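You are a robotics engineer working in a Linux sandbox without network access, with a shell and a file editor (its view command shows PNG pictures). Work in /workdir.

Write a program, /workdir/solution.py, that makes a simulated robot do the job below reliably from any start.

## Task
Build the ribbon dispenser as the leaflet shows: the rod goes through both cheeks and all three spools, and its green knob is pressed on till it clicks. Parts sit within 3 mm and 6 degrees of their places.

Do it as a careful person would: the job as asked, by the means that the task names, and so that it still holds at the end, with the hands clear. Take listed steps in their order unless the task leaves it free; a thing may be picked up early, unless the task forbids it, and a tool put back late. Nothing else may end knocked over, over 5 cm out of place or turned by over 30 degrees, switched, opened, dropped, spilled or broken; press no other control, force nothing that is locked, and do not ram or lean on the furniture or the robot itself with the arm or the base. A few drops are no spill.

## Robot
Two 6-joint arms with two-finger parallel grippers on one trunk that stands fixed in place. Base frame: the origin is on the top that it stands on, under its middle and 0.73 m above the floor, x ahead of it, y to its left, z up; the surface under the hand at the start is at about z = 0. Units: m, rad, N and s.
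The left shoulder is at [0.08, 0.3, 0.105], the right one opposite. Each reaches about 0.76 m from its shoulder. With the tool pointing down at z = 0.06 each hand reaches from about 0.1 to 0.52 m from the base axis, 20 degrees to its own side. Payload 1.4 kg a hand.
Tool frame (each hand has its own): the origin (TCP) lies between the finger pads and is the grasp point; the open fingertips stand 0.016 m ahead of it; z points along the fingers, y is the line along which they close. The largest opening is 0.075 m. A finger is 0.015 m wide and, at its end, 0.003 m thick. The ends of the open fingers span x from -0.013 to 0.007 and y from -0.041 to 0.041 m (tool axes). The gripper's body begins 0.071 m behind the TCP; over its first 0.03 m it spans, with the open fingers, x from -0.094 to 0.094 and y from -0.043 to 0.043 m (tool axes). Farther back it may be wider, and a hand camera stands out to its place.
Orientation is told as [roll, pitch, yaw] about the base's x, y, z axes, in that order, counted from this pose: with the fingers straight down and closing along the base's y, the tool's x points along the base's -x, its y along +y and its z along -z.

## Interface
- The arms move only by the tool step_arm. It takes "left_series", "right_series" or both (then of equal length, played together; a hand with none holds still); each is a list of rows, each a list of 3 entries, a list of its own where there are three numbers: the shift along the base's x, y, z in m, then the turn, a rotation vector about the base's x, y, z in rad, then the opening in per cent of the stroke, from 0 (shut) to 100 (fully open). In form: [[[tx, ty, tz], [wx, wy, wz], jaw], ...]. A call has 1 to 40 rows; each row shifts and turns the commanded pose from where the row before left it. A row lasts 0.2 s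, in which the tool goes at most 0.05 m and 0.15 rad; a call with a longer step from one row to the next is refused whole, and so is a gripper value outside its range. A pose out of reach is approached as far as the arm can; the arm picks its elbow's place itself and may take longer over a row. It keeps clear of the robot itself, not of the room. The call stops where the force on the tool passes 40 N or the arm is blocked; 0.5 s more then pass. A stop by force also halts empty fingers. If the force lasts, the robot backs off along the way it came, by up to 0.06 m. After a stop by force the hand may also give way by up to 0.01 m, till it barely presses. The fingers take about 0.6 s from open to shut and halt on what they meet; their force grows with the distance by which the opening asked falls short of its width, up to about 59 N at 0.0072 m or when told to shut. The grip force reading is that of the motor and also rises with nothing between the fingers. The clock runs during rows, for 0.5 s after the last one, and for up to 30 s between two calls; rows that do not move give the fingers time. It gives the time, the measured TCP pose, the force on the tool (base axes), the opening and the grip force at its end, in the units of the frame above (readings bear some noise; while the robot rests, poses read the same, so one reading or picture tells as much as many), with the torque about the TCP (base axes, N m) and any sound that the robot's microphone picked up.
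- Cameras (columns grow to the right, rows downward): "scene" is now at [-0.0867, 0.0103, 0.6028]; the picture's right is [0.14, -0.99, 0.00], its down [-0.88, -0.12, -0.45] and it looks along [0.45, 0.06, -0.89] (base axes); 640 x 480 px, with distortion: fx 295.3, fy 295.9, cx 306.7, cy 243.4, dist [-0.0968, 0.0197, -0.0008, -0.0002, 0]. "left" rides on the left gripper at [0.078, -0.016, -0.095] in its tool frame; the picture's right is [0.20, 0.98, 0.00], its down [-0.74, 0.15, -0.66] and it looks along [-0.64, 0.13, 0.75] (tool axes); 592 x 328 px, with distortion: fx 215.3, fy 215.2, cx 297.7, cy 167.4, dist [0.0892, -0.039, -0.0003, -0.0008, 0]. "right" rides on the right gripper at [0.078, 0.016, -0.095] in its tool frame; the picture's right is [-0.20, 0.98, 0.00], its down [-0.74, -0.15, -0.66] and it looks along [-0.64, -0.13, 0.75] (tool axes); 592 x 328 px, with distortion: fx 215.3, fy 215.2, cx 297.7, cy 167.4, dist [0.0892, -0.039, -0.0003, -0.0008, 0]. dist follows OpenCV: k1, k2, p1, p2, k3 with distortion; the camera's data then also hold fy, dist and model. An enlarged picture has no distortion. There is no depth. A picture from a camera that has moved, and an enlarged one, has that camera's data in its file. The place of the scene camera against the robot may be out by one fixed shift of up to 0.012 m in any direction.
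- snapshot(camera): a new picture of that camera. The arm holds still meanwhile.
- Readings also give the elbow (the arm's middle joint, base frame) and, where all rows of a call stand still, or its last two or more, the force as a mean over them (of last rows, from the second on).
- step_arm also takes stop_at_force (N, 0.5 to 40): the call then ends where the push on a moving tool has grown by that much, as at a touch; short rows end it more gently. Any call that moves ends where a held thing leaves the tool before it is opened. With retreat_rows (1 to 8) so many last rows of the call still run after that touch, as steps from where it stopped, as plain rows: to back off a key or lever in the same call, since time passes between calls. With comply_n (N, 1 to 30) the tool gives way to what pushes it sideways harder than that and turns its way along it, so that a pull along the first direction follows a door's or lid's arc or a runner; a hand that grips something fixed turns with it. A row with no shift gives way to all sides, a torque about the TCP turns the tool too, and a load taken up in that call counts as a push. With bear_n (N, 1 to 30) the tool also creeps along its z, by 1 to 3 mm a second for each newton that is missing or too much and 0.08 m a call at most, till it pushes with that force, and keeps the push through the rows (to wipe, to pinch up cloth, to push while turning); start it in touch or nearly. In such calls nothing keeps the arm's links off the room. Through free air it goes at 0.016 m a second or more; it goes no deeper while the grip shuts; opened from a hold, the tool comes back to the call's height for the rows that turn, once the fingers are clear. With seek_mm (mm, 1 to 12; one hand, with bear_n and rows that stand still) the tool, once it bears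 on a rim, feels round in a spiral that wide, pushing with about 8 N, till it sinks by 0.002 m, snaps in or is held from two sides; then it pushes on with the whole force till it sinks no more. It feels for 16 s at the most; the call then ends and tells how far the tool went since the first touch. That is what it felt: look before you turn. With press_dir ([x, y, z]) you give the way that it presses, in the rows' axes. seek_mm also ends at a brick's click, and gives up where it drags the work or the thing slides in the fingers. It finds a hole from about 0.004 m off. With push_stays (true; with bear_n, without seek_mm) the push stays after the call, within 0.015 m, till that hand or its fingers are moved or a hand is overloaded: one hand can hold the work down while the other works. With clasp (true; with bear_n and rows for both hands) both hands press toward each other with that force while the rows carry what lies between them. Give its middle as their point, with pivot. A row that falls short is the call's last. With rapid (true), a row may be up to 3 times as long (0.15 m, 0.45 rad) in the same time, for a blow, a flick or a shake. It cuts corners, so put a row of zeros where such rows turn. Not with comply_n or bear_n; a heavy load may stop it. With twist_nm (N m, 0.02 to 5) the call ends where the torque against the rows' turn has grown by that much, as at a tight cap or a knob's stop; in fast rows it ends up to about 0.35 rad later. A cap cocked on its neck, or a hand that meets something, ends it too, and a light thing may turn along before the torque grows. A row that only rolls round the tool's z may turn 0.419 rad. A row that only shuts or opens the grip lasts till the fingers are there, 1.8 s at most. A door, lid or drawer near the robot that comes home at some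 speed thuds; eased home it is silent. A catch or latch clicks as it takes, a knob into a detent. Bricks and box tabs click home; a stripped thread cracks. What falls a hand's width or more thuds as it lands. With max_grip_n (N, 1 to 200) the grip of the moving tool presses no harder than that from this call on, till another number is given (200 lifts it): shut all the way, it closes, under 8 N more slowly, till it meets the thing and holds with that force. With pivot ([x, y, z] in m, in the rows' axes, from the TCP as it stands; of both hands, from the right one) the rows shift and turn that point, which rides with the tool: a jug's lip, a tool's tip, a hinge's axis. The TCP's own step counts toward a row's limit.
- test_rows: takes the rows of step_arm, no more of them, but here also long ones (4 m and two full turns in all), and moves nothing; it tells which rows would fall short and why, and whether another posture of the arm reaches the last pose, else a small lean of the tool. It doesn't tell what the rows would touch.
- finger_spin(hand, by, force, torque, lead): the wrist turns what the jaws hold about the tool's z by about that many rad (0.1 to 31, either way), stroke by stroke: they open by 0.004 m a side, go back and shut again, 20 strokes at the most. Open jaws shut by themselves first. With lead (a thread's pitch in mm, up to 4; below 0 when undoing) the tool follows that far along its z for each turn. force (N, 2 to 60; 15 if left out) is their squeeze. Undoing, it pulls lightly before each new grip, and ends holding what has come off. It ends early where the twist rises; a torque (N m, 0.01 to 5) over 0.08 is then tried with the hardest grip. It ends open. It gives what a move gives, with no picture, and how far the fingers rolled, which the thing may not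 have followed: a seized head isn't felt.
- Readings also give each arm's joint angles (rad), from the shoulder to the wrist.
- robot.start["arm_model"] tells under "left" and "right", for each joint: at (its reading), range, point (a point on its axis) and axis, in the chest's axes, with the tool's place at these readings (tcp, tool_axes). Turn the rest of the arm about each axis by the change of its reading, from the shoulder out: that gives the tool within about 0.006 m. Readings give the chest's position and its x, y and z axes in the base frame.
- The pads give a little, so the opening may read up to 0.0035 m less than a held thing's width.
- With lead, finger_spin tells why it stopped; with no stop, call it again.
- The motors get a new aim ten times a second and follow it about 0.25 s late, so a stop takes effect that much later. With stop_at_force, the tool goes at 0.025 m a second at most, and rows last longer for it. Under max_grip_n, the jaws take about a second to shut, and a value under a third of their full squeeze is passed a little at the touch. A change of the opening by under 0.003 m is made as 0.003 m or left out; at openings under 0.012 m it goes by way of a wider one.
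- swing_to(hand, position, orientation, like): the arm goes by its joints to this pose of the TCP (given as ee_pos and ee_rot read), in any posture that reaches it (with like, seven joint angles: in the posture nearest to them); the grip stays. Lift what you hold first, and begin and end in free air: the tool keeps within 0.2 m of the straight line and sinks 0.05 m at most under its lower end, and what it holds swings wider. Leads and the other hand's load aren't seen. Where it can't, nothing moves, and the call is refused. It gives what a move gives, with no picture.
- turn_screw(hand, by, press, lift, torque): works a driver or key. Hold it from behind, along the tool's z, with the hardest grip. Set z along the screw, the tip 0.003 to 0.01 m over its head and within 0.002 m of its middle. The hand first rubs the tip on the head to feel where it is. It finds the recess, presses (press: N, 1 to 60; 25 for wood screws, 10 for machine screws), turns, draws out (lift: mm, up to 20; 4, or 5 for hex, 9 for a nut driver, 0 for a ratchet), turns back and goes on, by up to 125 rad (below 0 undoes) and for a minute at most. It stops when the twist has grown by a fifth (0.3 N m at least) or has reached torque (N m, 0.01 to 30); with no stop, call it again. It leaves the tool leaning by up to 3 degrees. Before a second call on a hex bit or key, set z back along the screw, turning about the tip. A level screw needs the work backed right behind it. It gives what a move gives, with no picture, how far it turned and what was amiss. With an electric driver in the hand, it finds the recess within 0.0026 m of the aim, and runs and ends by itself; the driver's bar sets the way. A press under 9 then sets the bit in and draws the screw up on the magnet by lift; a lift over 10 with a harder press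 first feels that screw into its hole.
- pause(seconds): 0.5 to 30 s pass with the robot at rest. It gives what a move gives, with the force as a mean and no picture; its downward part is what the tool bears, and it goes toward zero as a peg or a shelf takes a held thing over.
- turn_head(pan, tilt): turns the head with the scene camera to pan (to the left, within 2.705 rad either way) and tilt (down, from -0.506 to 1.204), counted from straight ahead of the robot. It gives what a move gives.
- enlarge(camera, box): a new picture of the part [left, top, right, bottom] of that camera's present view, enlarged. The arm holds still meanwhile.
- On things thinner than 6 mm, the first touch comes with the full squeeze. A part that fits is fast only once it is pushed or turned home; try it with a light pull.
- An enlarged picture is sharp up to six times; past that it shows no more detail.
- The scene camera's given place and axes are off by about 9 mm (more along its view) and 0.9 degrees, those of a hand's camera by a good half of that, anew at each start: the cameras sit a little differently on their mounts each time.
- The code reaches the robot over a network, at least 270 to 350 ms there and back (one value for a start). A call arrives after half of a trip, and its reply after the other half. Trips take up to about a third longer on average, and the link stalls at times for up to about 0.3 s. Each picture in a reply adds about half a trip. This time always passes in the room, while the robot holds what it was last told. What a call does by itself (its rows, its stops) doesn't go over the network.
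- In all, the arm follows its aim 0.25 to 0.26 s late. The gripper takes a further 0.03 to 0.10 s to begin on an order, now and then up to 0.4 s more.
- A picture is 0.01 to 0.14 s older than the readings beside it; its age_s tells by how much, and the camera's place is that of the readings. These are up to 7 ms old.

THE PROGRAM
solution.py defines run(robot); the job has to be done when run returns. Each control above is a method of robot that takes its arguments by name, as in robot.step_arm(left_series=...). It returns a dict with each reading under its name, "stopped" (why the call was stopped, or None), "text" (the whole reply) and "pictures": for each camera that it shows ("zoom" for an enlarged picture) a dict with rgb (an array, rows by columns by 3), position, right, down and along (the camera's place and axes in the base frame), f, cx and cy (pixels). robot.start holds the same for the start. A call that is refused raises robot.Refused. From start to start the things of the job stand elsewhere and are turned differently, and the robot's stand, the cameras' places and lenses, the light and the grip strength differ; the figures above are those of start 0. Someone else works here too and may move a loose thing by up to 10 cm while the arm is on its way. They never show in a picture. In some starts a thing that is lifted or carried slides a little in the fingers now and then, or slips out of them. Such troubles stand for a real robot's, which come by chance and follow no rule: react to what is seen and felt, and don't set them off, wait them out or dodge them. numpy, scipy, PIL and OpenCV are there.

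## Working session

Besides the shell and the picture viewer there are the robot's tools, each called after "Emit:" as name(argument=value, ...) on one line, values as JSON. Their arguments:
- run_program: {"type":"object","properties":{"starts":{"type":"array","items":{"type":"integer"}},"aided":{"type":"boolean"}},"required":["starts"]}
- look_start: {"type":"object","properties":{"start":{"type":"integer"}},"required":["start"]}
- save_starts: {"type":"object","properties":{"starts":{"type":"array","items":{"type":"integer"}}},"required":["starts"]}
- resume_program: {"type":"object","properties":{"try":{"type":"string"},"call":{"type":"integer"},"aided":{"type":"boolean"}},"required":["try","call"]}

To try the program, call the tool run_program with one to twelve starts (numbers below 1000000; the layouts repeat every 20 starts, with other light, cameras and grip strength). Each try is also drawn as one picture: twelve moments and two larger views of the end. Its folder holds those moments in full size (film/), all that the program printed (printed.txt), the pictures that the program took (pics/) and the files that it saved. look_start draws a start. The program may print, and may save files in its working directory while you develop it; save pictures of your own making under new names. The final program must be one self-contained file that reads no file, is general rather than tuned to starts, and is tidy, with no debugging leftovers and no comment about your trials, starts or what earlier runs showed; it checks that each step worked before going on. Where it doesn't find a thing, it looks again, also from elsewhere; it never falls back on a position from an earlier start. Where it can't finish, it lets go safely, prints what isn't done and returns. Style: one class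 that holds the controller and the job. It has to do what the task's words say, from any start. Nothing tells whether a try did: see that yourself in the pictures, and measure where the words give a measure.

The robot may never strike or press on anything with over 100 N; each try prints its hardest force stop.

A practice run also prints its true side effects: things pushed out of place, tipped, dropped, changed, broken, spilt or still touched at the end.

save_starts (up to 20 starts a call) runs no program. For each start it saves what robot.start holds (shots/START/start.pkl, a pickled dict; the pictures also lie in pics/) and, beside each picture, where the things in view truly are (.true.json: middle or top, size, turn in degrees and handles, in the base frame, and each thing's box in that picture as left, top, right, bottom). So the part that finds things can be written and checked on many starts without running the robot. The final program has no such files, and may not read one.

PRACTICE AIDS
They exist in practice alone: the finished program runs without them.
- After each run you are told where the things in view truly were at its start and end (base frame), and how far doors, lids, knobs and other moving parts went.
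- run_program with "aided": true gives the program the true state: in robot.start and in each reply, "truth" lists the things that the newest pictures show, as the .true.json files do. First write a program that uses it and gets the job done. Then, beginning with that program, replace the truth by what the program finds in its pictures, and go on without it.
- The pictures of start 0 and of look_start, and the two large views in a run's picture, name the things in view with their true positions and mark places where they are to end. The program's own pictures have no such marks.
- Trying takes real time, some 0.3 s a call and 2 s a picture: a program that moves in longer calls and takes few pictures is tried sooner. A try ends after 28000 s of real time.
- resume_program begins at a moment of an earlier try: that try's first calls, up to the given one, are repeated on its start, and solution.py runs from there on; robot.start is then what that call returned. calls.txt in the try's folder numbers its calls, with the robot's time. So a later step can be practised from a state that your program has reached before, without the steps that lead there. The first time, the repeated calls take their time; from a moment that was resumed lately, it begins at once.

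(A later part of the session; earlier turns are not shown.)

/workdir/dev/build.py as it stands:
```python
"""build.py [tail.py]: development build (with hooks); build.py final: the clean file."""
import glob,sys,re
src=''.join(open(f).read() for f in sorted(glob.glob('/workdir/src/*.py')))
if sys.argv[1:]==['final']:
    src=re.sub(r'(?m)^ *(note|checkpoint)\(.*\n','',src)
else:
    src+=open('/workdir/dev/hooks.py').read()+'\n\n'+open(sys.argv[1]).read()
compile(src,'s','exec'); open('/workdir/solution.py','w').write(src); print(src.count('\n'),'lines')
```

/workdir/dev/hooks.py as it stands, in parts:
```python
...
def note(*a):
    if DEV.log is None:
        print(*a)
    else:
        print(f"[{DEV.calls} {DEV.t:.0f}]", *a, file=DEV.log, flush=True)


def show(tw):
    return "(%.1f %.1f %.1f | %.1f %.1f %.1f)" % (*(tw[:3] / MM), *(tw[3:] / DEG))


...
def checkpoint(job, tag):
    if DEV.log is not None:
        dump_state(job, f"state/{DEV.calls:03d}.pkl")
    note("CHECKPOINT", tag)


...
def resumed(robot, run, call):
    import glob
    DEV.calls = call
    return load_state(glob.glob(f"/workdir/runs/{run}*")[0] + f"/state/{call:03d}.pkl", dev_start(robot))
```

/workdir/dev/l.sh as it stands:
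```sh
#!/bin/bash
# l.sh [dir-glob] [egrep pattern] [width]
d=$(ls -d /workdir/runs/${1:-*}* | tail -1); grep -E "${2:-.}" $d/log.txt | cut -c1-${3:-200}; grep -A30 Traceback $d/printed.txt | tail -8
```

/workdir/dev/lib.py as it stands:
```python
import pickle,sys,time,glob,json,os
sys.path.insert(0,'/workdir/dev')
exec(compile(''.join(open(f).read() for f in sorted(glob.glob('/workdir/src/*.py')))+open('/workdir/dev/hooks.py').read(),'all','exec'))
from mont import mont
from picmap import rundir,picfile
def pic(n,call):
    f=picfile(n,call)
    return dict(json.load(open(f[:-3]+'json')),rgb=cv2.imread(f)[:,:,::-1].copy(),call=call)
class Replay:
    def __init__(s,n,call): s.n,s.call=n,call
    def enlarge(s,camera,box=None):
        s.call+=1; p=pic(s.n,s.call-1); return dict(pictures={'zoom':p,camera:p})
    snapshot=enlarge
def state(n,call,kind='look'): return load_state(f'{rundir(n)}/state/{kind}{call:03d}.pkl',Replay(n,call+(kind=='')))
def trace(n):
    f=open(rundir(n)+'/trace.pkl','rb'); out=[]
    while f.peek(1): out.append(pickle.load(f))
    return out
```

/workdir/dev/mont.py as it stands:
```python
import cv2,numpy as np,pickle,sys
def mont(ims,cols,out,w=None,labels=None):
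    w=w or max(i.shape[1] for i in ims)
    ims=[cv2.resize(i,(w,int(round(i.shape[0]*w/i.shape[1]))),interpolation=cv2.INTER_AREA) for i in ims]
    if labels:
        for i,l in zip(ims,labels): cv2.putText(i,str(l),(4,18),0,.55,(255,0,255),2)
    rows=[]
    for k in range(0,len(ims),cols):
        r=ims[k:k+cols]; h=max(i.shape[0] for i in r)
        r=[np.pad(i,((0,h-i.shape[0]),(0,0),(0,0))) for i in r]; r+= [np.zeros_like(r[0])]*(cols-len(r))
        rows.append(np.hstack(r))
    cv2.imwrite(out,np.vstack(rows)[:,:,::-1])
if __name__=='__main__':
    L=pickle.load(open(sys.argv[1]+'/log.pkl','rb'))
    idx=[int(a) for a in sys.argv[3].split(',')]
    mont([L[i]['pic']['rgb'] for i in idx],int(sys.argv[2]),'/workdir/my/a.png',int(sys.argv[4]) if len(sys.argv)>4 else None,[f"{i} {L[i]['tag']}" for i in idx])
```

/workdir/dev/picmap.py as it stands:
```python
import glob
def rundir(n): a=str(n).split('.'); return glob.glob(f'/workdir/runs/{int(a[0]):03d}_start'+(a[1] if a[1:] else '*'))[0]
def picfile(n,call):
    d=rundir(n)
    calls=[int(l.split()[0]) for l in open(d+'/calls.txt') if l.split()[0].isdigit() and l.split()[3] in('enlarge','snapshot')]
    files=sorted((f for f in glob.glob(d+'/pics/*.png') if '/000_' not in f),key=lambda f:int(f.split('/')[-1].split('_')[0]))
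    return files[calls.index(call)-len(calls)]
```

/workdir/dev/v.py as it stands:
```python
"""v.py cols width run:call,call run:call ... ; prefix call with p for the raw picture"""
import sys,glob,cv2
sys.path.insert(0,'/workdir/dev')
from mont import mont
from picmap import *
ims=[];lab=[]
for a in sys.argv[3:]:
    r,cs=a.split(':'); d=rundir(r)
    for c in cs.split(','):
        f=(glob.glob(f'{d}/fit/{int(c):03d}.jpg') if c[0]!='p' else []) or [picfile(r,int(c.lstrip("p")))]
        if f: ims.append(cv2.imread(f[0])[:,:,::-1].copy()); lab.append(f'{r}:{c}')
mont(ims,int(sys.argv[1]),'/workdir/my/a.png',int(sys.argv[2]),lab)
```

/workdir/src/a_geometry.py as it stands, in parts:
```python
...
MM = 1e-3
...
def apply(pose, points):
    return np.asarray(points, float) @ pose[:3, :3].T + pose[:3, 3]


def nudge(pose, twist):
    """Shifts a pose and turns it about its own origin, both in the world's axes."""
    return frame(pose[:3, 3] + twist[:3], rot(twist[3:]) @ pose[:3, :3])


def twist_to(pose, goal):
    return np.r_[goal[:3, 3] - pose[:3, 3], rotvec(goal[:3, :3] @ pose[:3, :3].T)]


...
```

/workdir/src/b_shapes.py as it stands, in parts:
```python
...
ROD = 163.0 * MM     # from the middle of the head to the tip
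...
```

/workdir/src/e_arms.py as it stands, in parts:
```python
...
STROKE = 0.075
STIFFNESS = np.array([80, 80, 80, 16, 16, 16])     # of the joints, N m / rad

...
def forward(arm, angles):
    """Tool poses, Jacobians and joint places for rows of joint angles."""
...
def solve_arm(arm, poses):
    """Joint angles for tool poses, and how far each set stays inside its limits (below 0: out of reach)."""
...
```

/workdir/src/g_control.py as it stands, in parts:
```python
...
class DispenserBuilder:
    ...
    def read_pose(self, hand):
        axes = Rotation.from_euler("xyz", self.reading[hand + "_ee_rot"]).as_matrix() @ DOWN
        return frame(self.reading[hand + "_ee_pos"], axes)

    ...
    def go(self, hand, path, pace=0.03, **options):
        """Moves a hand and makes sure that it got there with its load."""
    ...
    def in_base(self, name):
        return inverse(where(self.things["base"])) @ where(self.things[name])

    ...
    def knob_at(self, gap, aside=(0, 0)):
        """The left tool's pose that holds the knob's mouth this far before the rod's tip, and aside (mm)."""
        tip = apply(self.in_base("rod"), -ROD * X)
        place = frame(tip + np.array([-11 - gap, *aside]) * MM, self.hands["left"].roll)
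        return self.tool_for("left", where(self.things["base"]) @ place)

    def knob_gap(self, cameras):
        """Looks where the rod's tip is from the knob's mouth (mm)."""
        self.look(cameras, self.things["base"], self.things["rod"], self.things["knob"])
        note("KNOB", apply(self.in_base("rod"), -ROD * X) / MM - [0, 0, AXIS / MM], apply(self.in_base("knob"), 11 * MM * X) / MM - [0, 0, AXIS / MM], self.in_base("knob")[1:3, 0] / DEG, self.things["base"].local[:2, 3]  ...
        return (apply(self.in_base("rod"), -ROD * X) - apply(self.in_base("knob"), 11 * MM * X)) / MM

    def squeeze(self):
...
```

```bash
cd /workdir && dev/l.sh 022 'step|fit|KNOB|PRESS|CHECK|carry|station' 400 | tail -n +8 | sed -E 's/ (red|yellow|blue):[^)]*\)//g'
```

```text
[198 445]   step 1  l [ 272.  -133.1   54.6] F[ 1.  -0.4  0.6] g26.9/0 
[199 448]   step 8  l [ 272.2 -133.6   52.6] F[-0.9  1.   0.7] g26.9/0 
[200 449]   step 1 {'max_grip_n': 200} l [ 271.  -134.3   52.6] F[0.3 0.3 0.7] g22.7/51 
[201 451]   step 5  l [ 270.6 -132.1   69.7] F[ 2.3 -2.4  1.3] g22.7/50 
[202 456]   step 20  l [215.  131.6  74.3] F[-2.2 -0.2  1.6] g22.7/51 
[203 462]   step 24  r [224.9 -64.  101.2] F[0.9 0.3 1.6] g74.9/0 
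[204 464]   step 6  r [224.3 -62.9  98.8] F[1.5 0.9 0.2] g74.9/0 
[206 464]   fit s205,r206 base:89,95(-0.7 0.1 -0.5 y-0.2) rod:72,85(-1.2 0.1 -0.3) c1:96,96(-0.6 0.3 -0.0 y-0.0) c2:65,85(-1.0 0.2 -0.0 y-0.4)
[207 469]   step 8  r [225.9 -61.1  56.9] F[ 0.  -0.3  1.2] g45.8/0 
[208 469]   fit r208 base:99(-0.6 0.1 -0.5 y-0.2) rod:49(-0.7 0.8 -0.4) c1:-(-0.4 0.1 0.1 y-0.2) c2:74(-0.9 0.0 0.1 y-0.3)
[209 472]   step 6  r [225.2 -60.6  54. ] F[ 0.  -1.2 -0.4] g45.8/0 
[210 473]   step 1 {'max_grip_n': 200} r [225.7 -60.9  53.6] F[-0.9 -1.7 -1.2] g22.7/51 
[211 475]   step 7  r [225.3 -58.1  53.6] F[0.2 0.2 0.4] g22.7/51 
[212 478]   step 8  l [213.7 119.6  72.6] F[-0.4  0.3 -0.4] g22.7/51 
[214 478]   fit s213,l214 base:87,94(-0.7 0.1 -0.5 y-0.1) c1:95,79(-1.4 0.3 0.1 y-0.0) c2:79,-(-0.8 0.2 0.1 y-0.1) rod:66,-(-0.8 0.5 -0.5) knob:18,66(-1.6 0.4 0.0 t91)
[214 478] KNOB [-79.46   0.19  -1.16] [-95.36  -1.22   0.5 ] [-0.09  0.42] [219.34  21.09]
[215 483]   step 8  l [214.6 107.3  71.9] F[ 0.3  0.5 -0.1] g22.7/51 
[217 483]   fit s216,l217 base:86,98(-0.7 0.1 -0.5 y-0.1) c1:92,84(-1.5 0.3 0.1 y-0.1) c2:80,-(-0.7 0.2 0.1 y-0.2) rod:66,-(-0.8 0.5 -0.5) knob:3,66(-1.6 -0.0 0.8 t91)
[217 483] KNOB [-79.4    0.32  -1.11] [-83.87   0.85  -0.62] [-0.06  0.86] [219.3  21.1]
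[217 483] CHECKPOINT knob aimed
[218 490]   step 11  l [211.8 101.1  68.8] F[0.6 0.1 0. ] g22.7/51 
[220 490]   fit s219,l220 base:86,90(-0.7 0.1 -0.5 y-0.1) c1:79,73(-1.5 0.3 0.1 y-0.0) c2:78,-(-0.7 0.2 0.1 y-0.1) rod:50,-(-1.8 -0.2 -0.7) knob:0,67(-1.8 0.9 1.0 t88)
[220 490] KNOB [-78.7    0.08  -1.32] [-79.79  -2.21  -3.81] [ 0.53 -0.93] [219.31  21.09]
[220 490] CHECKPOINT knob on
[221 495]   step 5  l [211.9 101.1  67.9] F[ 0.9 -0.2  0.9] g22.7/51 r [225.4 -58.2  53.7] F[ 0.3 -1.3 -0.4] g22.7/51 
[221 495] PRESS 2.0 (0.1 0.0 -0.9 | 0.0 0.0 0.0) (0.1 0.2 0.2 | 0.1 -0.1 -0.1)
[222 497]   step 5  l [212.1 100.7  67.9] F[0.8 1.4 1. ] g22.7/51 r [225.9 -58.2  54.2] F[ 0.8 -1.5 -0.4] g22.7/51 
[222 497] PRESS 4.0 (0.3 -0.4 -0.9 | -0.2 -0.2 -0.1) (0.6 0.2 0.7 | 0.1 -0.2 0.0)
[223 498]   step 5  l [212.5 100.3  68. ] F[0.9 2.6 0.1] g22.7/51 r [226.1 -58.3  54.7] F[ 0.  -2.9 -0.9] g22.7/51 
[223 498] PRESS 6.0 (0.7 -0.8 -0.8 | -0.3 -0.3 -0.3) (0.8 0.1 1.2 | -0.0 -0.3 -0.1)
[224 500]   step 5  l [212.9  99.8  68.2] F[-0.3  4.9  2. ] g22.7/51 r [226.1 -58.   55. ] F[ 0.4 -4.9 -0.2] g22.7/51 
[224 500] PRESS 8.0 (1.1 -1.3 -0.6 | -0.2 -0.5 -0.0) (0.8 0.4 1.5 | -0.1 -0.4 -0.1)
[225 502]   step 5  l [213.2  99.5  68.4] F[1.8 6.3 0.4] g22.7/51 r [226.6 -58.   55.2] F[-0.4 -5.1 -0.7] g22.7/51 
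[225 502] PRESS 10.0 (1.4 -1.6 -0.4 | -0.1 -0.5 0.0) (1.3 0.4 1.7 | -0.1 -0.6 0.0)
[226 504]   step 5  l [213.3  98.8  68.3] F[ 1.3  7.6 -0.3] g22.7/51 r [226.6 -57.7  56. ] F[ 0.  -7.9 -1.6] g22.7/51 
[226 504] PRESS 12.0 (1.5 -2.3 -0.5 | 0.0 -0.8 0.0) (1.3 0.7 2.5 | -0.1 -0.7 0.0)
[227 506]   step 5  l [213.4  98.4  68.4] F[1.2 7.7 0.8] g22.7/52 r [226.7 -57.7  56.4] F[ 0.  -9.2 -1.8] g22.7/51 
[227 506] PRESS 14.0 (1.6 -2.7 -0.4 | 0.0 -0.9 -0.0) (1.4 0.7 2.9 | -0.2 -0.7 0.0)
[228 508]   step 5  l [213.8  98.2  68.4] F[-0.1 10.2  0.4] g22.7/51 r [227.2 -57.8  56.7] F[-0.3 -8.9 -1. ] g22.7/52 
[228 508] PRESS 16.0 (2.0 -2.9 -0.4 | 0.1 -0.9 0.1) (1.9 0.6 3.2 | -0.2 -0.8 0.1)
[229 509]   step 5  l [213.7  97.6  68.6] F[ 0.7 12.1 -3.1] g22.7/51 r [226.9 -57.5  57.1] F[ -0.3 -11.4   0. ] g22.7/51 
[229 509] PRESS 18.0 (1.9 -3.5 -0.2 | 0.2 -1.0 0.0) (1.6 0.9 3.6 | -0.3 -0.8 0.1)
[230 511]   step 5  l [214.2  97.3  68.3] F[ 0.  11.9 -0.7] g22.7/50 r [226.8 -57.2  57.6] F[  0.9 -11.3  -1.6] g22.7/51 
[230 511] PRESS 20.0 (2.4 -3.8 -0.5 | 0.4 -1.0 0.0) (1.5 1.2 4.1 | -0.3 -0.8 -0.1)
[231 513]   step 5  l [214.8  97.2  68.1] F[ 1.6 13.5  1.5] g22.7/51 r [226.7 -56.4  58.1] F[  0.2 -14.1  -1.8] g22.7/51 
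[231 513] PRESS 22.0 (3.0 -3.9 -0.7 | 0.5 -1.2 0.1) (1.4 2.0 4.6 | -0.4 -1.0 0.0)
[232 515]   step 5  l [214.9  96.9  68.5] F[-0.8 13.6  0. ] g22.7/51 r [227.2 -56.   59. ] F[  0.  -15.2  -1.4] g22.7/51 
[232 515] PRESS 24.0 (3.1 -4.2 -0.3 | 0.5 -1.3 0.2) (1.9 2.4 5.5 | -0.4 -1.2 0.2)
[233 517]   step 5  l [215.   96.8  68.6] F[-0.2 16.  -1.9] g22.7/51 r [227.4 -55.5  59.5] F[  0.  -15.5   0. ] g22.7/51 
[233 517] PRESS 26.0 (3.2 -4.3 -0.2 | 0.6 -1.3 0.0) (2.1 2.9 6.0 | -0.3 -1.4 0.2)
[234 519]   step 5  l [214.6  96.7  68.9] F[ 1.  17.3 -0.6] g22.7/51 r [226.9 -54.9  60.2] F[  0.2 -16.7  -0.7] g22.7/51 
[234 519] PRESS 28.0 (2.8 -4.4 0.1 | 0.8 -1.3 0.2) (1.6 3.5 6.7 | -0.2 -1.5 0.3)
[235 520]   step 5  l [214.8  96.4  68.9] F[-0.5 18.2 -1.9] g22.7/51 r [227.1 -54.3  61.2] F[ -1.  -17.5  -0.7] g22.7/51 
[235 520] PRESS 30.0 (3.0 -4.7 0.1 | 0.9 -1.4 0.2) (1.8 4.1 7.7 | -0.2 -1.5 0.3)
[236 522]   step 5  l [214.8  96.   69.3] F[ 1.1 18.5 -0.8] g22.7/51 r [227.3 -54.   61.6] F[ -0.2 -19.1   0.5] g22.7/51 
[236 522] PRESS 32.0 (3.0 -5.1 0.5 | 1.1 -1.5 0.5) (2.0 4.4 8.1 | -0.2 -1.6 0.3)
[237 524]   step 5  l [215.1  95.8  69.4] F[-0.4 20.5 -1.2] g22.7/51 r [227.2 -53.5  62.4] F[  0.4 -20.7  -0.4] g22.7/51 
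[237 524] PRESS 34.0 (3.3 -5.3 0.6 | 1.0 -1.5 0.6) (1.9 4.9 8.9 | 0.0 -1.6 0.3)
[239 524]   fit s238,l239 base:65,85(-0.7 0.7 -0.5 y-0.2) c1:34,66(-0.5 -0.2 -0.8 y-0.0 t3) c2:84,-(1.1 -0.3 -4.9 y-0.3 t4) rod:42,42(2.7 4.5 4.5 t92) knob:0,38(-0.4 -1.7 -1.5 t97)
[239 524] KNOB [-83.81   0.96   6.53] [-77.59  -2.88  -6.51] [0.52 2.97] [219.31  21.74]
```

```bash
cd /workdir/dev && cat > t13.py <<'E'
from lib import *
run,h,c0,c1=sys.argv[1],sys.argv[2],int(sys.argv[3]),int(sys.argv[4])
j=state(run,c0); cmd=j.hands[h].command; arm=j.hands[h].arm; A=[];B=[]
for c,name,k,r in trace(run):
    if c<c0 or c>c1 or name!='step_arm' or h+'_series' not in k: continue
    for row in k.get(h+'_series',[]): cmd=nudge(cmd,np.r_[row[0],row[1]])
    j.reading=r; qc,qr=solve_arm(arm,[cmd,j.read_pose(h)])[0]
    tau=-forward(arm,qr[None])[1][0].T@np.r_[r[h+'_ft_force'],r[h+'_moment']]
    if len(sys.argv)<6 or c%int(sys.argv[5])==0: print(c,show(twist_to(cmd,j.read_pose(h))),np.round((qc-qr)*1e3).astype(int),np.round(tau,1))
    A.append(qc-qr);B.append(tau)
A,B=np.array(A),np.array(B); print([np.polyfit(A[:,i],B[:,i],1).round(1) for i in range(6)])
E
export OMP_NUM_THREADS=1; python3 t13.py 022 left 193 222; python3 t13.py 022 left 219 237 4;  python3 t13.py 022 right 219 237 4; cd ..; python3 dev/v.py 3 600 022:216,217,219,220,238,239
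```

```text
195 (1.2 0.8 1.8 | -0.5 -0.4 -0.1) [ 3  8 -9  8  2  5] [ 0.3  0.7  0.5  0.1 -0.1  0. ]
197 (0.4 0.3 -1.2 | -0.4 -0.2 0.1) [  1   5 -15  19  -1  -1] [-0.6  0.2  0.  -0.1  0.2 -0.1]
198 (0.8 0.4 -1.3 | -0.4 -0.4 0.0) [  1   5 -16  20  -1   3] [ 0.4  0.3  0.4  0.2 -0.1  0. ]
199 (1.0 0.0 0.7 | -0.7 -0.4 0.1) [  2   9 -15  20   1   0] [-0.2  0.3 -0.1 -0.2  0.1 -0. ]
200 (-0.2 -0.7 0.7 | -0.7 -0.4 0.0) [ -1   9 -16  21   0  -2] [ 0.2  0.3  0.2  0.  -0.  -0. ]
201 (0.3 1.7 -6.9 | 0.4 0.2 -0.2) [  3  -8 -13  11   2   6] [ 0.5  0.7  1.3  0.8 -0.1  0. ]
202 (-0.2 0.6 -0.8 | -0.2 -0.2 0.0) [ 2  7 -8  6  1  1] [-0.3  0.2 -0.  -0.3  0.3 -0.2]
212 (-0.4 0.9 -3.1 | -0.0 -0.1 0.0) [  2   3 -14  12   0   2] [-0.1 -0.1 -0.2 -0.1  0.   0. ]
215 (0.1 1.1 -3.0 | -0.2 -0.0 -0.2) [  7   1 -13  11   6   9] [ 0.1 -0.  -0.  -0.  -0.1  0. ]
218 (-1.5 6.2 -6.2 | 1.2 0.3 0.3) [  7   3 -18  -6 -10   8] [ 0.2 -0.1  0.  -0.  -0.1 -0. ]
221 (-1.5 5.6 -4.8 | 1.4 0.6 0.6) [  4  -2  -8 -15 -13   1] [ 0.2  0.2  0.5  0.2 -0.1 -0. ]
222 (-2.8 10.7 -8.8 | 2.6 0.9 1.1) [  8   0 -16 -27 -25   2] [ 0.4  0.2  0.2 -0.  -0.2  0. ]
[array([38.5, -0. ]), array([-3.4,  0.2]), array([26.8,  0.6]), array([-0.1,  0. ]), array([7.3, 0. ]), array([ 7.5, -0. ])]
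224 (-4.6 21.6 -16.9 | 5.4 1.8 2.4) [ 15  -1 -24 -63 -54   3] [ 0.7  0.2 -0.4 -0.7 -0.4 -0. ]
228 (-7.5 43.1 -35.4 | 11.2 3.6 5.3) [  26   -2  -43 -138 -118    3] [ 1.6 -0.3 -1.9 -1.6 -1.2 -0. ]
232 (-8.4 63.0 -55.8 | 17.1 5.5 8.4) [  37   -7  -58 -215 -182    4] [ 2.  -0.5 -2.9 -2.4 -1.5 -0. ]
236 (-8.4 81.2 -77.2 | 23.0 7.8 11.9) [  42  -12  -70 -299 -248   -3] [ 3.2 -0.8 -3.8 -2.9 -2.4  0.1]
[array([70.9, -0.2]), array([76.4,  0. ]), array([77.7,  1.3]), array([11.6,  0.2]), array([ 9.3, -0.1]), array([ 5.7, -0. ])]
224 (-4.8 -27.4 -18.2 | -6.7 2.0 -2.6) [ 13  -3 -19 -91 -56  -1] [ 0.9 -0.2 -1.1 -0.8 -0.5  0.1]
228 (-7.2 -53.4 -39.3 | -13.3 4.0 -5.3) [  29   -6  -37 -184 -108    4] [ 1.4 -0.7 -2.6 -1.8 -0.9 -0. ]
232 (-8.3 -75.8 -62.3 | -19.8 6.0 -8.2) [  37  -11  -51 -277 -165    2] [ 2.6 -1.  -4.2 -2.9 -1.6 -0. ]
236 (-7.0 -95.6 -87.2 | -25.9 8.0 -11.5) [  46  -12  -69 -366 -219   -1] [ 3.3 -0.6 -4.5 -3.5 -2.  -0. ]
[array([73.9, -0.2]), array([59.2, -0.3]), array([72.7,  0.1]), array([10.,  0.]), array([ 9.1, -0. ]), array([0.2, 0. ])]
```

View /workdir/my/a.png

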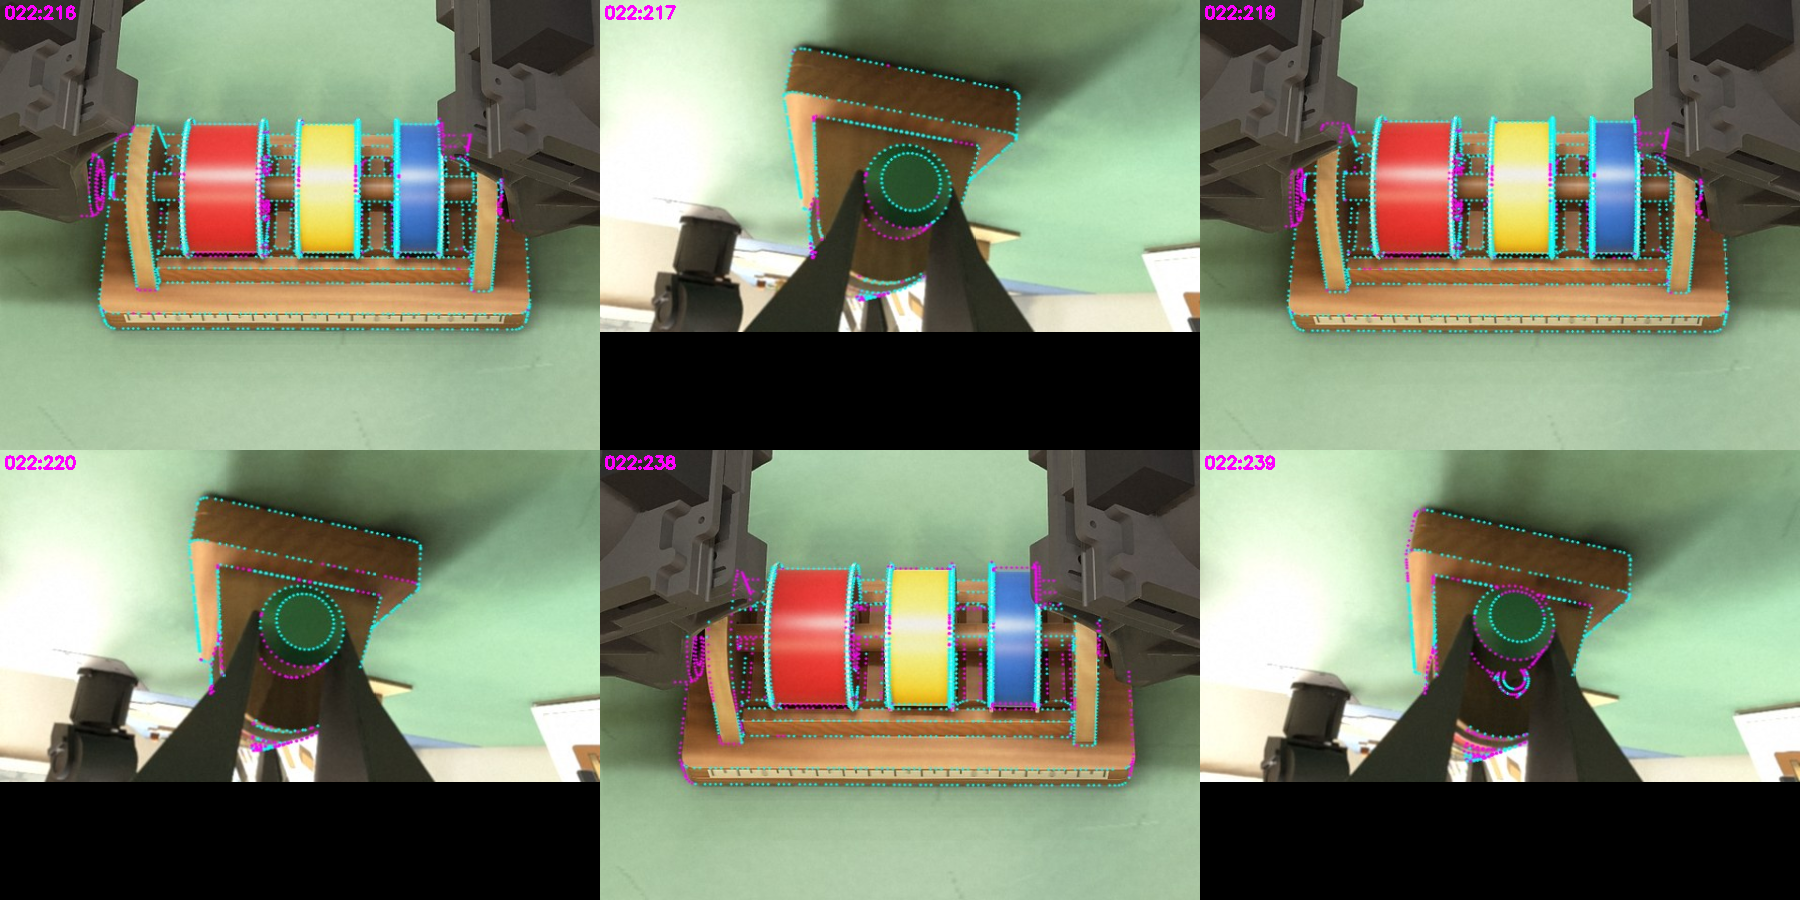

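```bash
cd /workdir && sed -i 's/\[80, 80, 80, 16, 16, 16\]/[80, 80, 80, 10, 10, 10]/' src/e_arms.py && cat > dev/r_b.py <<'E'
def run(robot):
    job = resumed(robot, "022", 217)
    def gap():
        return (apply(job.in_base("knob"), 11 * MM * X) - apply(job.in_base("rod"), -ROD * X)) / MM
    best = []
    for aside in [(0, 1.5), (0, 3), (0, 4.5), (1.5, 3), (-1.5, 3), (3, 3), (-3, 3), (0, 0), (0, 6)]:
        job.go("left", [job.knob_at(3, aside)], 0.006, shake=0.014)
        a = gap()
        job.go("left", [job.knob_at(-6, aside)], 0.002, shake=0.012)
        note("PECK", aside, a, gap())
        best.append((gap()[0], aside))
    aside = max(best)[1]
    job.go("left", [job.knob_at(3, aside)], 0.006, shake=0.014)
    job.go("left", [job.knob_at(-6, aside)], 0.002, shake=0.012)
    job.knob_gap(["scene", "left"])
    checkpoint(job, "knob on")
    job.squeeze()
    job.knob_gap(["scene", "left"])
E
python3 dev/build.py dev/r_b.py
```

```text
1532 lines
```

Emit:
resume_program(try="022_start32", call=217, aided=true)

```text
start 32: the program ran to its end; ended at 570 s after 41 calls; force stops 0; side effects: rb rod is still touched; rb knob is still touched; rb cheek1 is still touched; picture: runs/023_start32/film.png
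truly, at the start (base frame, m): dispenser base middle [0.254, 0.055, 0.018], turned 64.0 degrees; red ribbon spool middle [0.395, 0.176, 0.036], turned 86.0 degrees; yellow ribbon spool middle [0.404, 0.291, 0.036], turned 86.0 degrees; blue ribbon spool middle [0.4, 0.236, 0.036], turned 86.0 degrees; dispenser cheek middle [0.261, 0.217, 0.037], turned 26.0 degrees; dispenser cheek middle [0.308, 0.239, 0.037], turned 26.0 degrees; dispenser rod middle [0.318, -0.201, 0.023], turned -97.0 degrees; end knob middle [0.284, -0.12, 0.022], turned 86.0 degrees; spool rest middle [0.399, 0.232, 0.009], turned -94.0 degrees; letter l type block middle [0.386, 0.414, 0.012], turned -84.0 degrees; slotted rack middle [0.285, 0.228, 0.008], turned -64.0 degrees; lock wedge middle [0.296, 0.424, 0.011], turned -86.0 degrees; rod rest middle [0.294, -0.193, 0.012], turned -101.0 degrees; letter a type block middle [0.373, 0.486, 0.012], turned -80.0 degrees; letter t type block middle [0.293, 0.495, 0.012], turned -105.0 degrees; dispenser leaflet middle [0.588, 0.099, 0.133], turned -99.0 degrees
truly, at the end (base frame, m): dispenser base middle [0.219, 0.02, 0.018], turned -90.0 degrees; red ribbon spool middle [0.22, 0.055, 0.048], turned -94.0 degrees; yellow ribbon spool middle [0.22, 0.015, 0.049], turned -10.0 degrees; blue ribbon spool middle [0.22, -0.02, 0.049], turned -2.0 degrees; dispenser cheek middle [0.22, -0.045, 0.044], turned 90.0 degrees; dispenser cheek middle [0.22, 0.085, 0.043], turned 90.0 degrees; dispenser rod middle [0.22, 0.016, 0.052], turned 93.0 degrees; end knob middle [0.221, 0.104, 0.051], turned 140.0 degrees; slotted rack middle [0.285, 0.228, 0.008], turned -64.0 degrees; rod rest middle [0.293, -0.193, 0.012], turned -101.0 degrees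; spool rest middle [0.399, 0.232, 0.009], turned -94.0 degrees; lock wedge middle [0.296, 0.424, 0.011], turned -86.0 degrees; dispenser leaflet middle [0.588, 0.099, 0.133], turned -99.0 degrees
```

```bash
cd /workdir && dev/l.sh 023 'fit|KNOB|PRESS|CHECK|PECK|lick|STOP' 400 | sed -E 's/ (red|yellow|blue):[^)]*\)//g'; grep step runs/023*/log.txt | tail -2
```

```text
[219 489] PECK (0, 1.5) [-3.14 -0.84  1.15] [5.3  0.55 1.21]
[221 494] PECK (0, 3) [-2.63  0.09  2.64] [4.09 0.26 2.23]
[223 499] PECK (0, 4.5) [-1.48  0.14  4.23] [1.96 0.67 2.74]
[225 504] PECK (1.5, 3) [-3.56  1.69  2.87] [3.95 1.16 3.17]
[227 509] PECK (-1.5, 3) [-3.32 -1.61  2.17] [-0.02 -2.04  3.56]
[229 514] PECK (3, 3) [-3.56  2.43  3.17] [4.34 1.23 2.78]
[231 520] PECK (-3, 3) [-2.82 -1.73  3.35] [ 0.83 -3.24  2.12]
[233 525] PECK (0, 0) [-3.18  0.38  1.27] [ 0.32 -0.49 -2.32]
[235 530] PECK (0, 6) [-3.45  0.35  7.2 ] [ 0.29 -0.81  5.33]
[239 535]   fit s238,l239 base:83,92(-0.7 0.0 -0.5 y-0.2) c1:77,80(-1.4 -0.2 -0.9 y-0.2 t1) c2:77,-(-0.8 0.1 0.1 y-0.1) rod:52,-(-1.0 -0.6 -1.0 t89) knob:0,67(-1.0 -0.1 0.5 t89)
[239 535] KNOB [-78.34   1.84  -1.66] [-77.83   0.48  -0.01] [0.39 0.49] [219.34  21.04]
[239 535] CHECKPOINT knob on
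[240 540] PRESS 2.0 (0.5 -0.1 -0.1 | -0.5 -0.3 -0.3) (0.8 0.2 0.5 | 0.1 -0.1 -0.1)
[241 542] PRESS 4.0 (1.0 -3.9 2.1 | -1.6 -0.6 -0.8) (1.3 4.2 2.2 | 0.7 -0.6 0.2)
[242 544] PRESS 6.0 (1.0 -5.9 0.7 | -1.3 -0.5 -0.6) (1.4 3.2 1.6 | 0.7 -0.4 0.3)
[243 545] PRESS 8.0 (1.5 -6.3 0.7 | -1.2 -0.6 -0.4) (1.8 3.5 1.7 | 0.6 -0.5 0.3)
[244 547] PRESS 10.0 (1.9 -6.8 0.6 | -1.2 -0.6 -0.3) (2.4 3.5 1.9 | 0.6 -0.6 0.2)
[245 549] PRESS 12.0 (2.4 -7.5 0.8 | -1.3 -0.7 -0.2) (2.7 3.7 2.2 | 0.7 -0.7 0.4)
[246 551] PRESS 14.0 (2.8 -8.9 0.8 | -1.2 -1.0 -0.4) (2.9 4.0 2.4 | 0.8 -0.8 0.4)
[247 553] PRESS 16.0 (3.1 -9.4 0.8 | -1.1 -1.0 -0.3) (3.2 4.3 2.5 | 0.9 -0.9 0.5)
[248 555] PRESS 18.0 (3.6 -9.9 1.1 | -1.0 -1.2 -0.2) (3.5 4.4 2.6 | 0.9 -1.0 0.4)
[249 556] PRESS 20.0 (4.1 -10.2 1.2 | -1.0 -1.2 -0.2) (3.8 4.8 2.9 | 1.0 -1.2 0.4)
[250 558] PRESS 22.0 (4.4 -10.6 1.5 | -0.9 -1.5 -0.1) (4.0 5.0 3.1 | 1.0 -1.2 0.5)
[251 560] PRESS 24.0 (4.9 -11.0 1.6 | -0.9 -1.5 -0.0) (4.3 5.4 3.4 | 1.0 -1.4 0.4)
[252 562] PRESS 26.0 (5.1 -11.5 1.5 | -1.0 -1.6 -0.1) (4.6 5.8 3.6 | 1.1 -1.4 0.5)
[253 564] PRESS 28.0 (5.5 -12.2 1.7 | -0.9 -1.6 0.0) (4.9 6.1 3.8 | 1.2 -1.5 0.5)
[254 566] PRESS 30.0 (6.1 -13.7 1.7 | -1.1 -1.8 -0.0) (5.2 8.7 5.2 | 1.6 -1.7 0.6)
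[255 568]   step 5  l [214.   90.3  73. ] F[-2.9 -0.1  0.5] g22.7/51 r [224.9 -56.2  55.7] F[-1.5  0.1 -1.7] g22.7/51 STOP stopped in row 5 (right hand): the arm was blocked; the commanded pose is now the measured one stops so far: 1
[255 568] PRESS 32.0 (-0.2 -9.3 0.3 | 0.2 -0.7 -0.0) (-0.3 2.5 2.6 | 0.1 -0.7 0.2)
[256 569] PRESS 34.0 (0.2 -8.3 3.4 | -0.9 -1.2 -0.6) (0.4 4.1 6.1 | 1.0 -1.5 0.5)
[258 569]   fit s257,l258 base:88,87(-1.2 0.3 -0.5 y-0.1) c1:68,59(-2.2 0.9 -3.0 y0.3 t3) c2:52,-(-2.3 -0.5 -3.9 y-0.4 t3) rod:75,-(-2.0 0.4 1.8 t91) knob:25,58(-1.3 0.5 0.3 t91)
[258 569] KNOB [-83.09  -0.48   6.48] [-73.2    1.65   3.05] [-0.78  1.66] [217.76  20.28]
[255 568]   step 5  l [214.   90.3  73. ] F[-2.9 -0.1  0.5] g22.7/51 r [224.9 -56.2  55.7] F[-1.5  0.1 -1.7] g22.7/51 STOP stopped in row 5 (right hand): the arm was blocked; the commanded pose is now the measured one stops so far: 1
[256 569]   step 5  l [214.4  91.3  76.1] F[ 0.  -1.6 -0.3] g22.7/51 r [225.6 -54.6  59.2] F[ 0.   0.3 -0.2] g22.7/52  stops so far: 1
```

```bash
cd /workdir/dev && OMP_NUM_THREADS=1 python3 -c "
from lib import *
seen=set()
for c,name,k,r in trace('023'):
    for l in r['text'].split('\n'):
        if not l.startswith(('left_','right_','chest','head pan','t:')) and l[:30] not in seen: seen.add(l[:30]); print(c,l[:300])
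    if name=='step_arm' and c>238: print(c,r['left_ft_force'],r['right_ft_force'],round((r['left_ee_pos'][1]-r['right_ee_pos'][1])*1e3,1),r['left_finger_gap'], end=' | ')
    if c in (238,257): print([(t['name'],t['centre'],t['tilt']) for t in r['truth'] if t['name'] in ('end knob','dispenser rod')])
print(r.keys())
"; cat ../runs/023*/printed.txt | tail -3
```

```text
218 left joints allow a turn about the tool's z of: [1.396, -2.967]
238 4.65 times; it has an f, cx and cy of its own
[('dispenser rod', [0.221, 0.013, 0.048], 89), ('end knob', [0.221, 0.11, 0.048], 89)]
239 1.92 times; it has an f, cx and cy of its own
240 right joints allow a turn about the tool's z of: [2.793, -1.396]
240 [-0.1, 1.4, 0.7] [-0.6, -2.0, 1.4] 158.0 0.0227 | 241 [0.1, 2.3, 1.9] [-0.2, -1.1, -0.9] 150.2 0.0227 | 242 [-0.2, 5.7, 0.7] [-0.9, -4.6, -0.5] 149.2 0.0227 | 243 [1.0, 6.0, 0.5] [1.0, -6.3, 0.5] 148.5 0.0227 | 244 [0.3, 8.4, 0.4] [0.1, -7.6, -0.7] 148.0 0.0227 | 245 [0.2, 11.0, 0.2] [0.6, -9.1, 0.5] 147.1 0.0227 | 246 heard: snap
246 [-1.1, 13.1, 1.7] [-1.0, -11.7, -0.6] 145.4 0.0227 | 247 [-1.0, 15.1, 0.2] [0.2, -13.4, -0.5] 144.6 0.0227 | 248 [1.1, 15.4, 0.7] [0.4, -15.7, -1.1] 144.0 0.0227 | 249 [-1.9, 20.4, -2.0] [1.3, -16.8, 0.7] 143.3 0.0227 | 250 [-0.4, 19.5, 1.4] [-0.7, -20.3, -1.1] 142.7 0.0227 | 251 [-0.7, 22.1, 2.5] [-0.1, -21.5, 0.5] 141.9 0.0227 | 252 [-0.6, 21.4, 1.5] [0.0, -22.3, -0.3] 141.0 0.0227 | 253 [-0.6, 26.8, 0.0] [0.1, -25.5, -0.5] 140.0 0.0227 | 254 [-2.5, 27.4, 1.4] [0.6, -25.5, -1.1] 135.9 0.0227 | 255 stops so far: 1
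255 stopped in row 5 (right hand): the arm was blocked; the commanded pose is now the measured one
255 [-2.9, -0.1, 0.5] [-1.5, 0.1, -1.7] 146.5 0.0227 | 256 [0.0, -1.6, -0.3] [0.0, 0.3, -0.2] 145.9 0.0227 | 257 4.90 times; it has an f, cx and cy of its own
[('dispenser rod', [0.22, 0.016, 0.052], 91), ('end knob', [0.221, 0.104, 0.051], 91)]
258 1.81 times; it has an f, cx and cy of its own
dict_keys(['stopped', 'text', '1.81 times; it has an f, cx and cy of its own', 'truth'])
```

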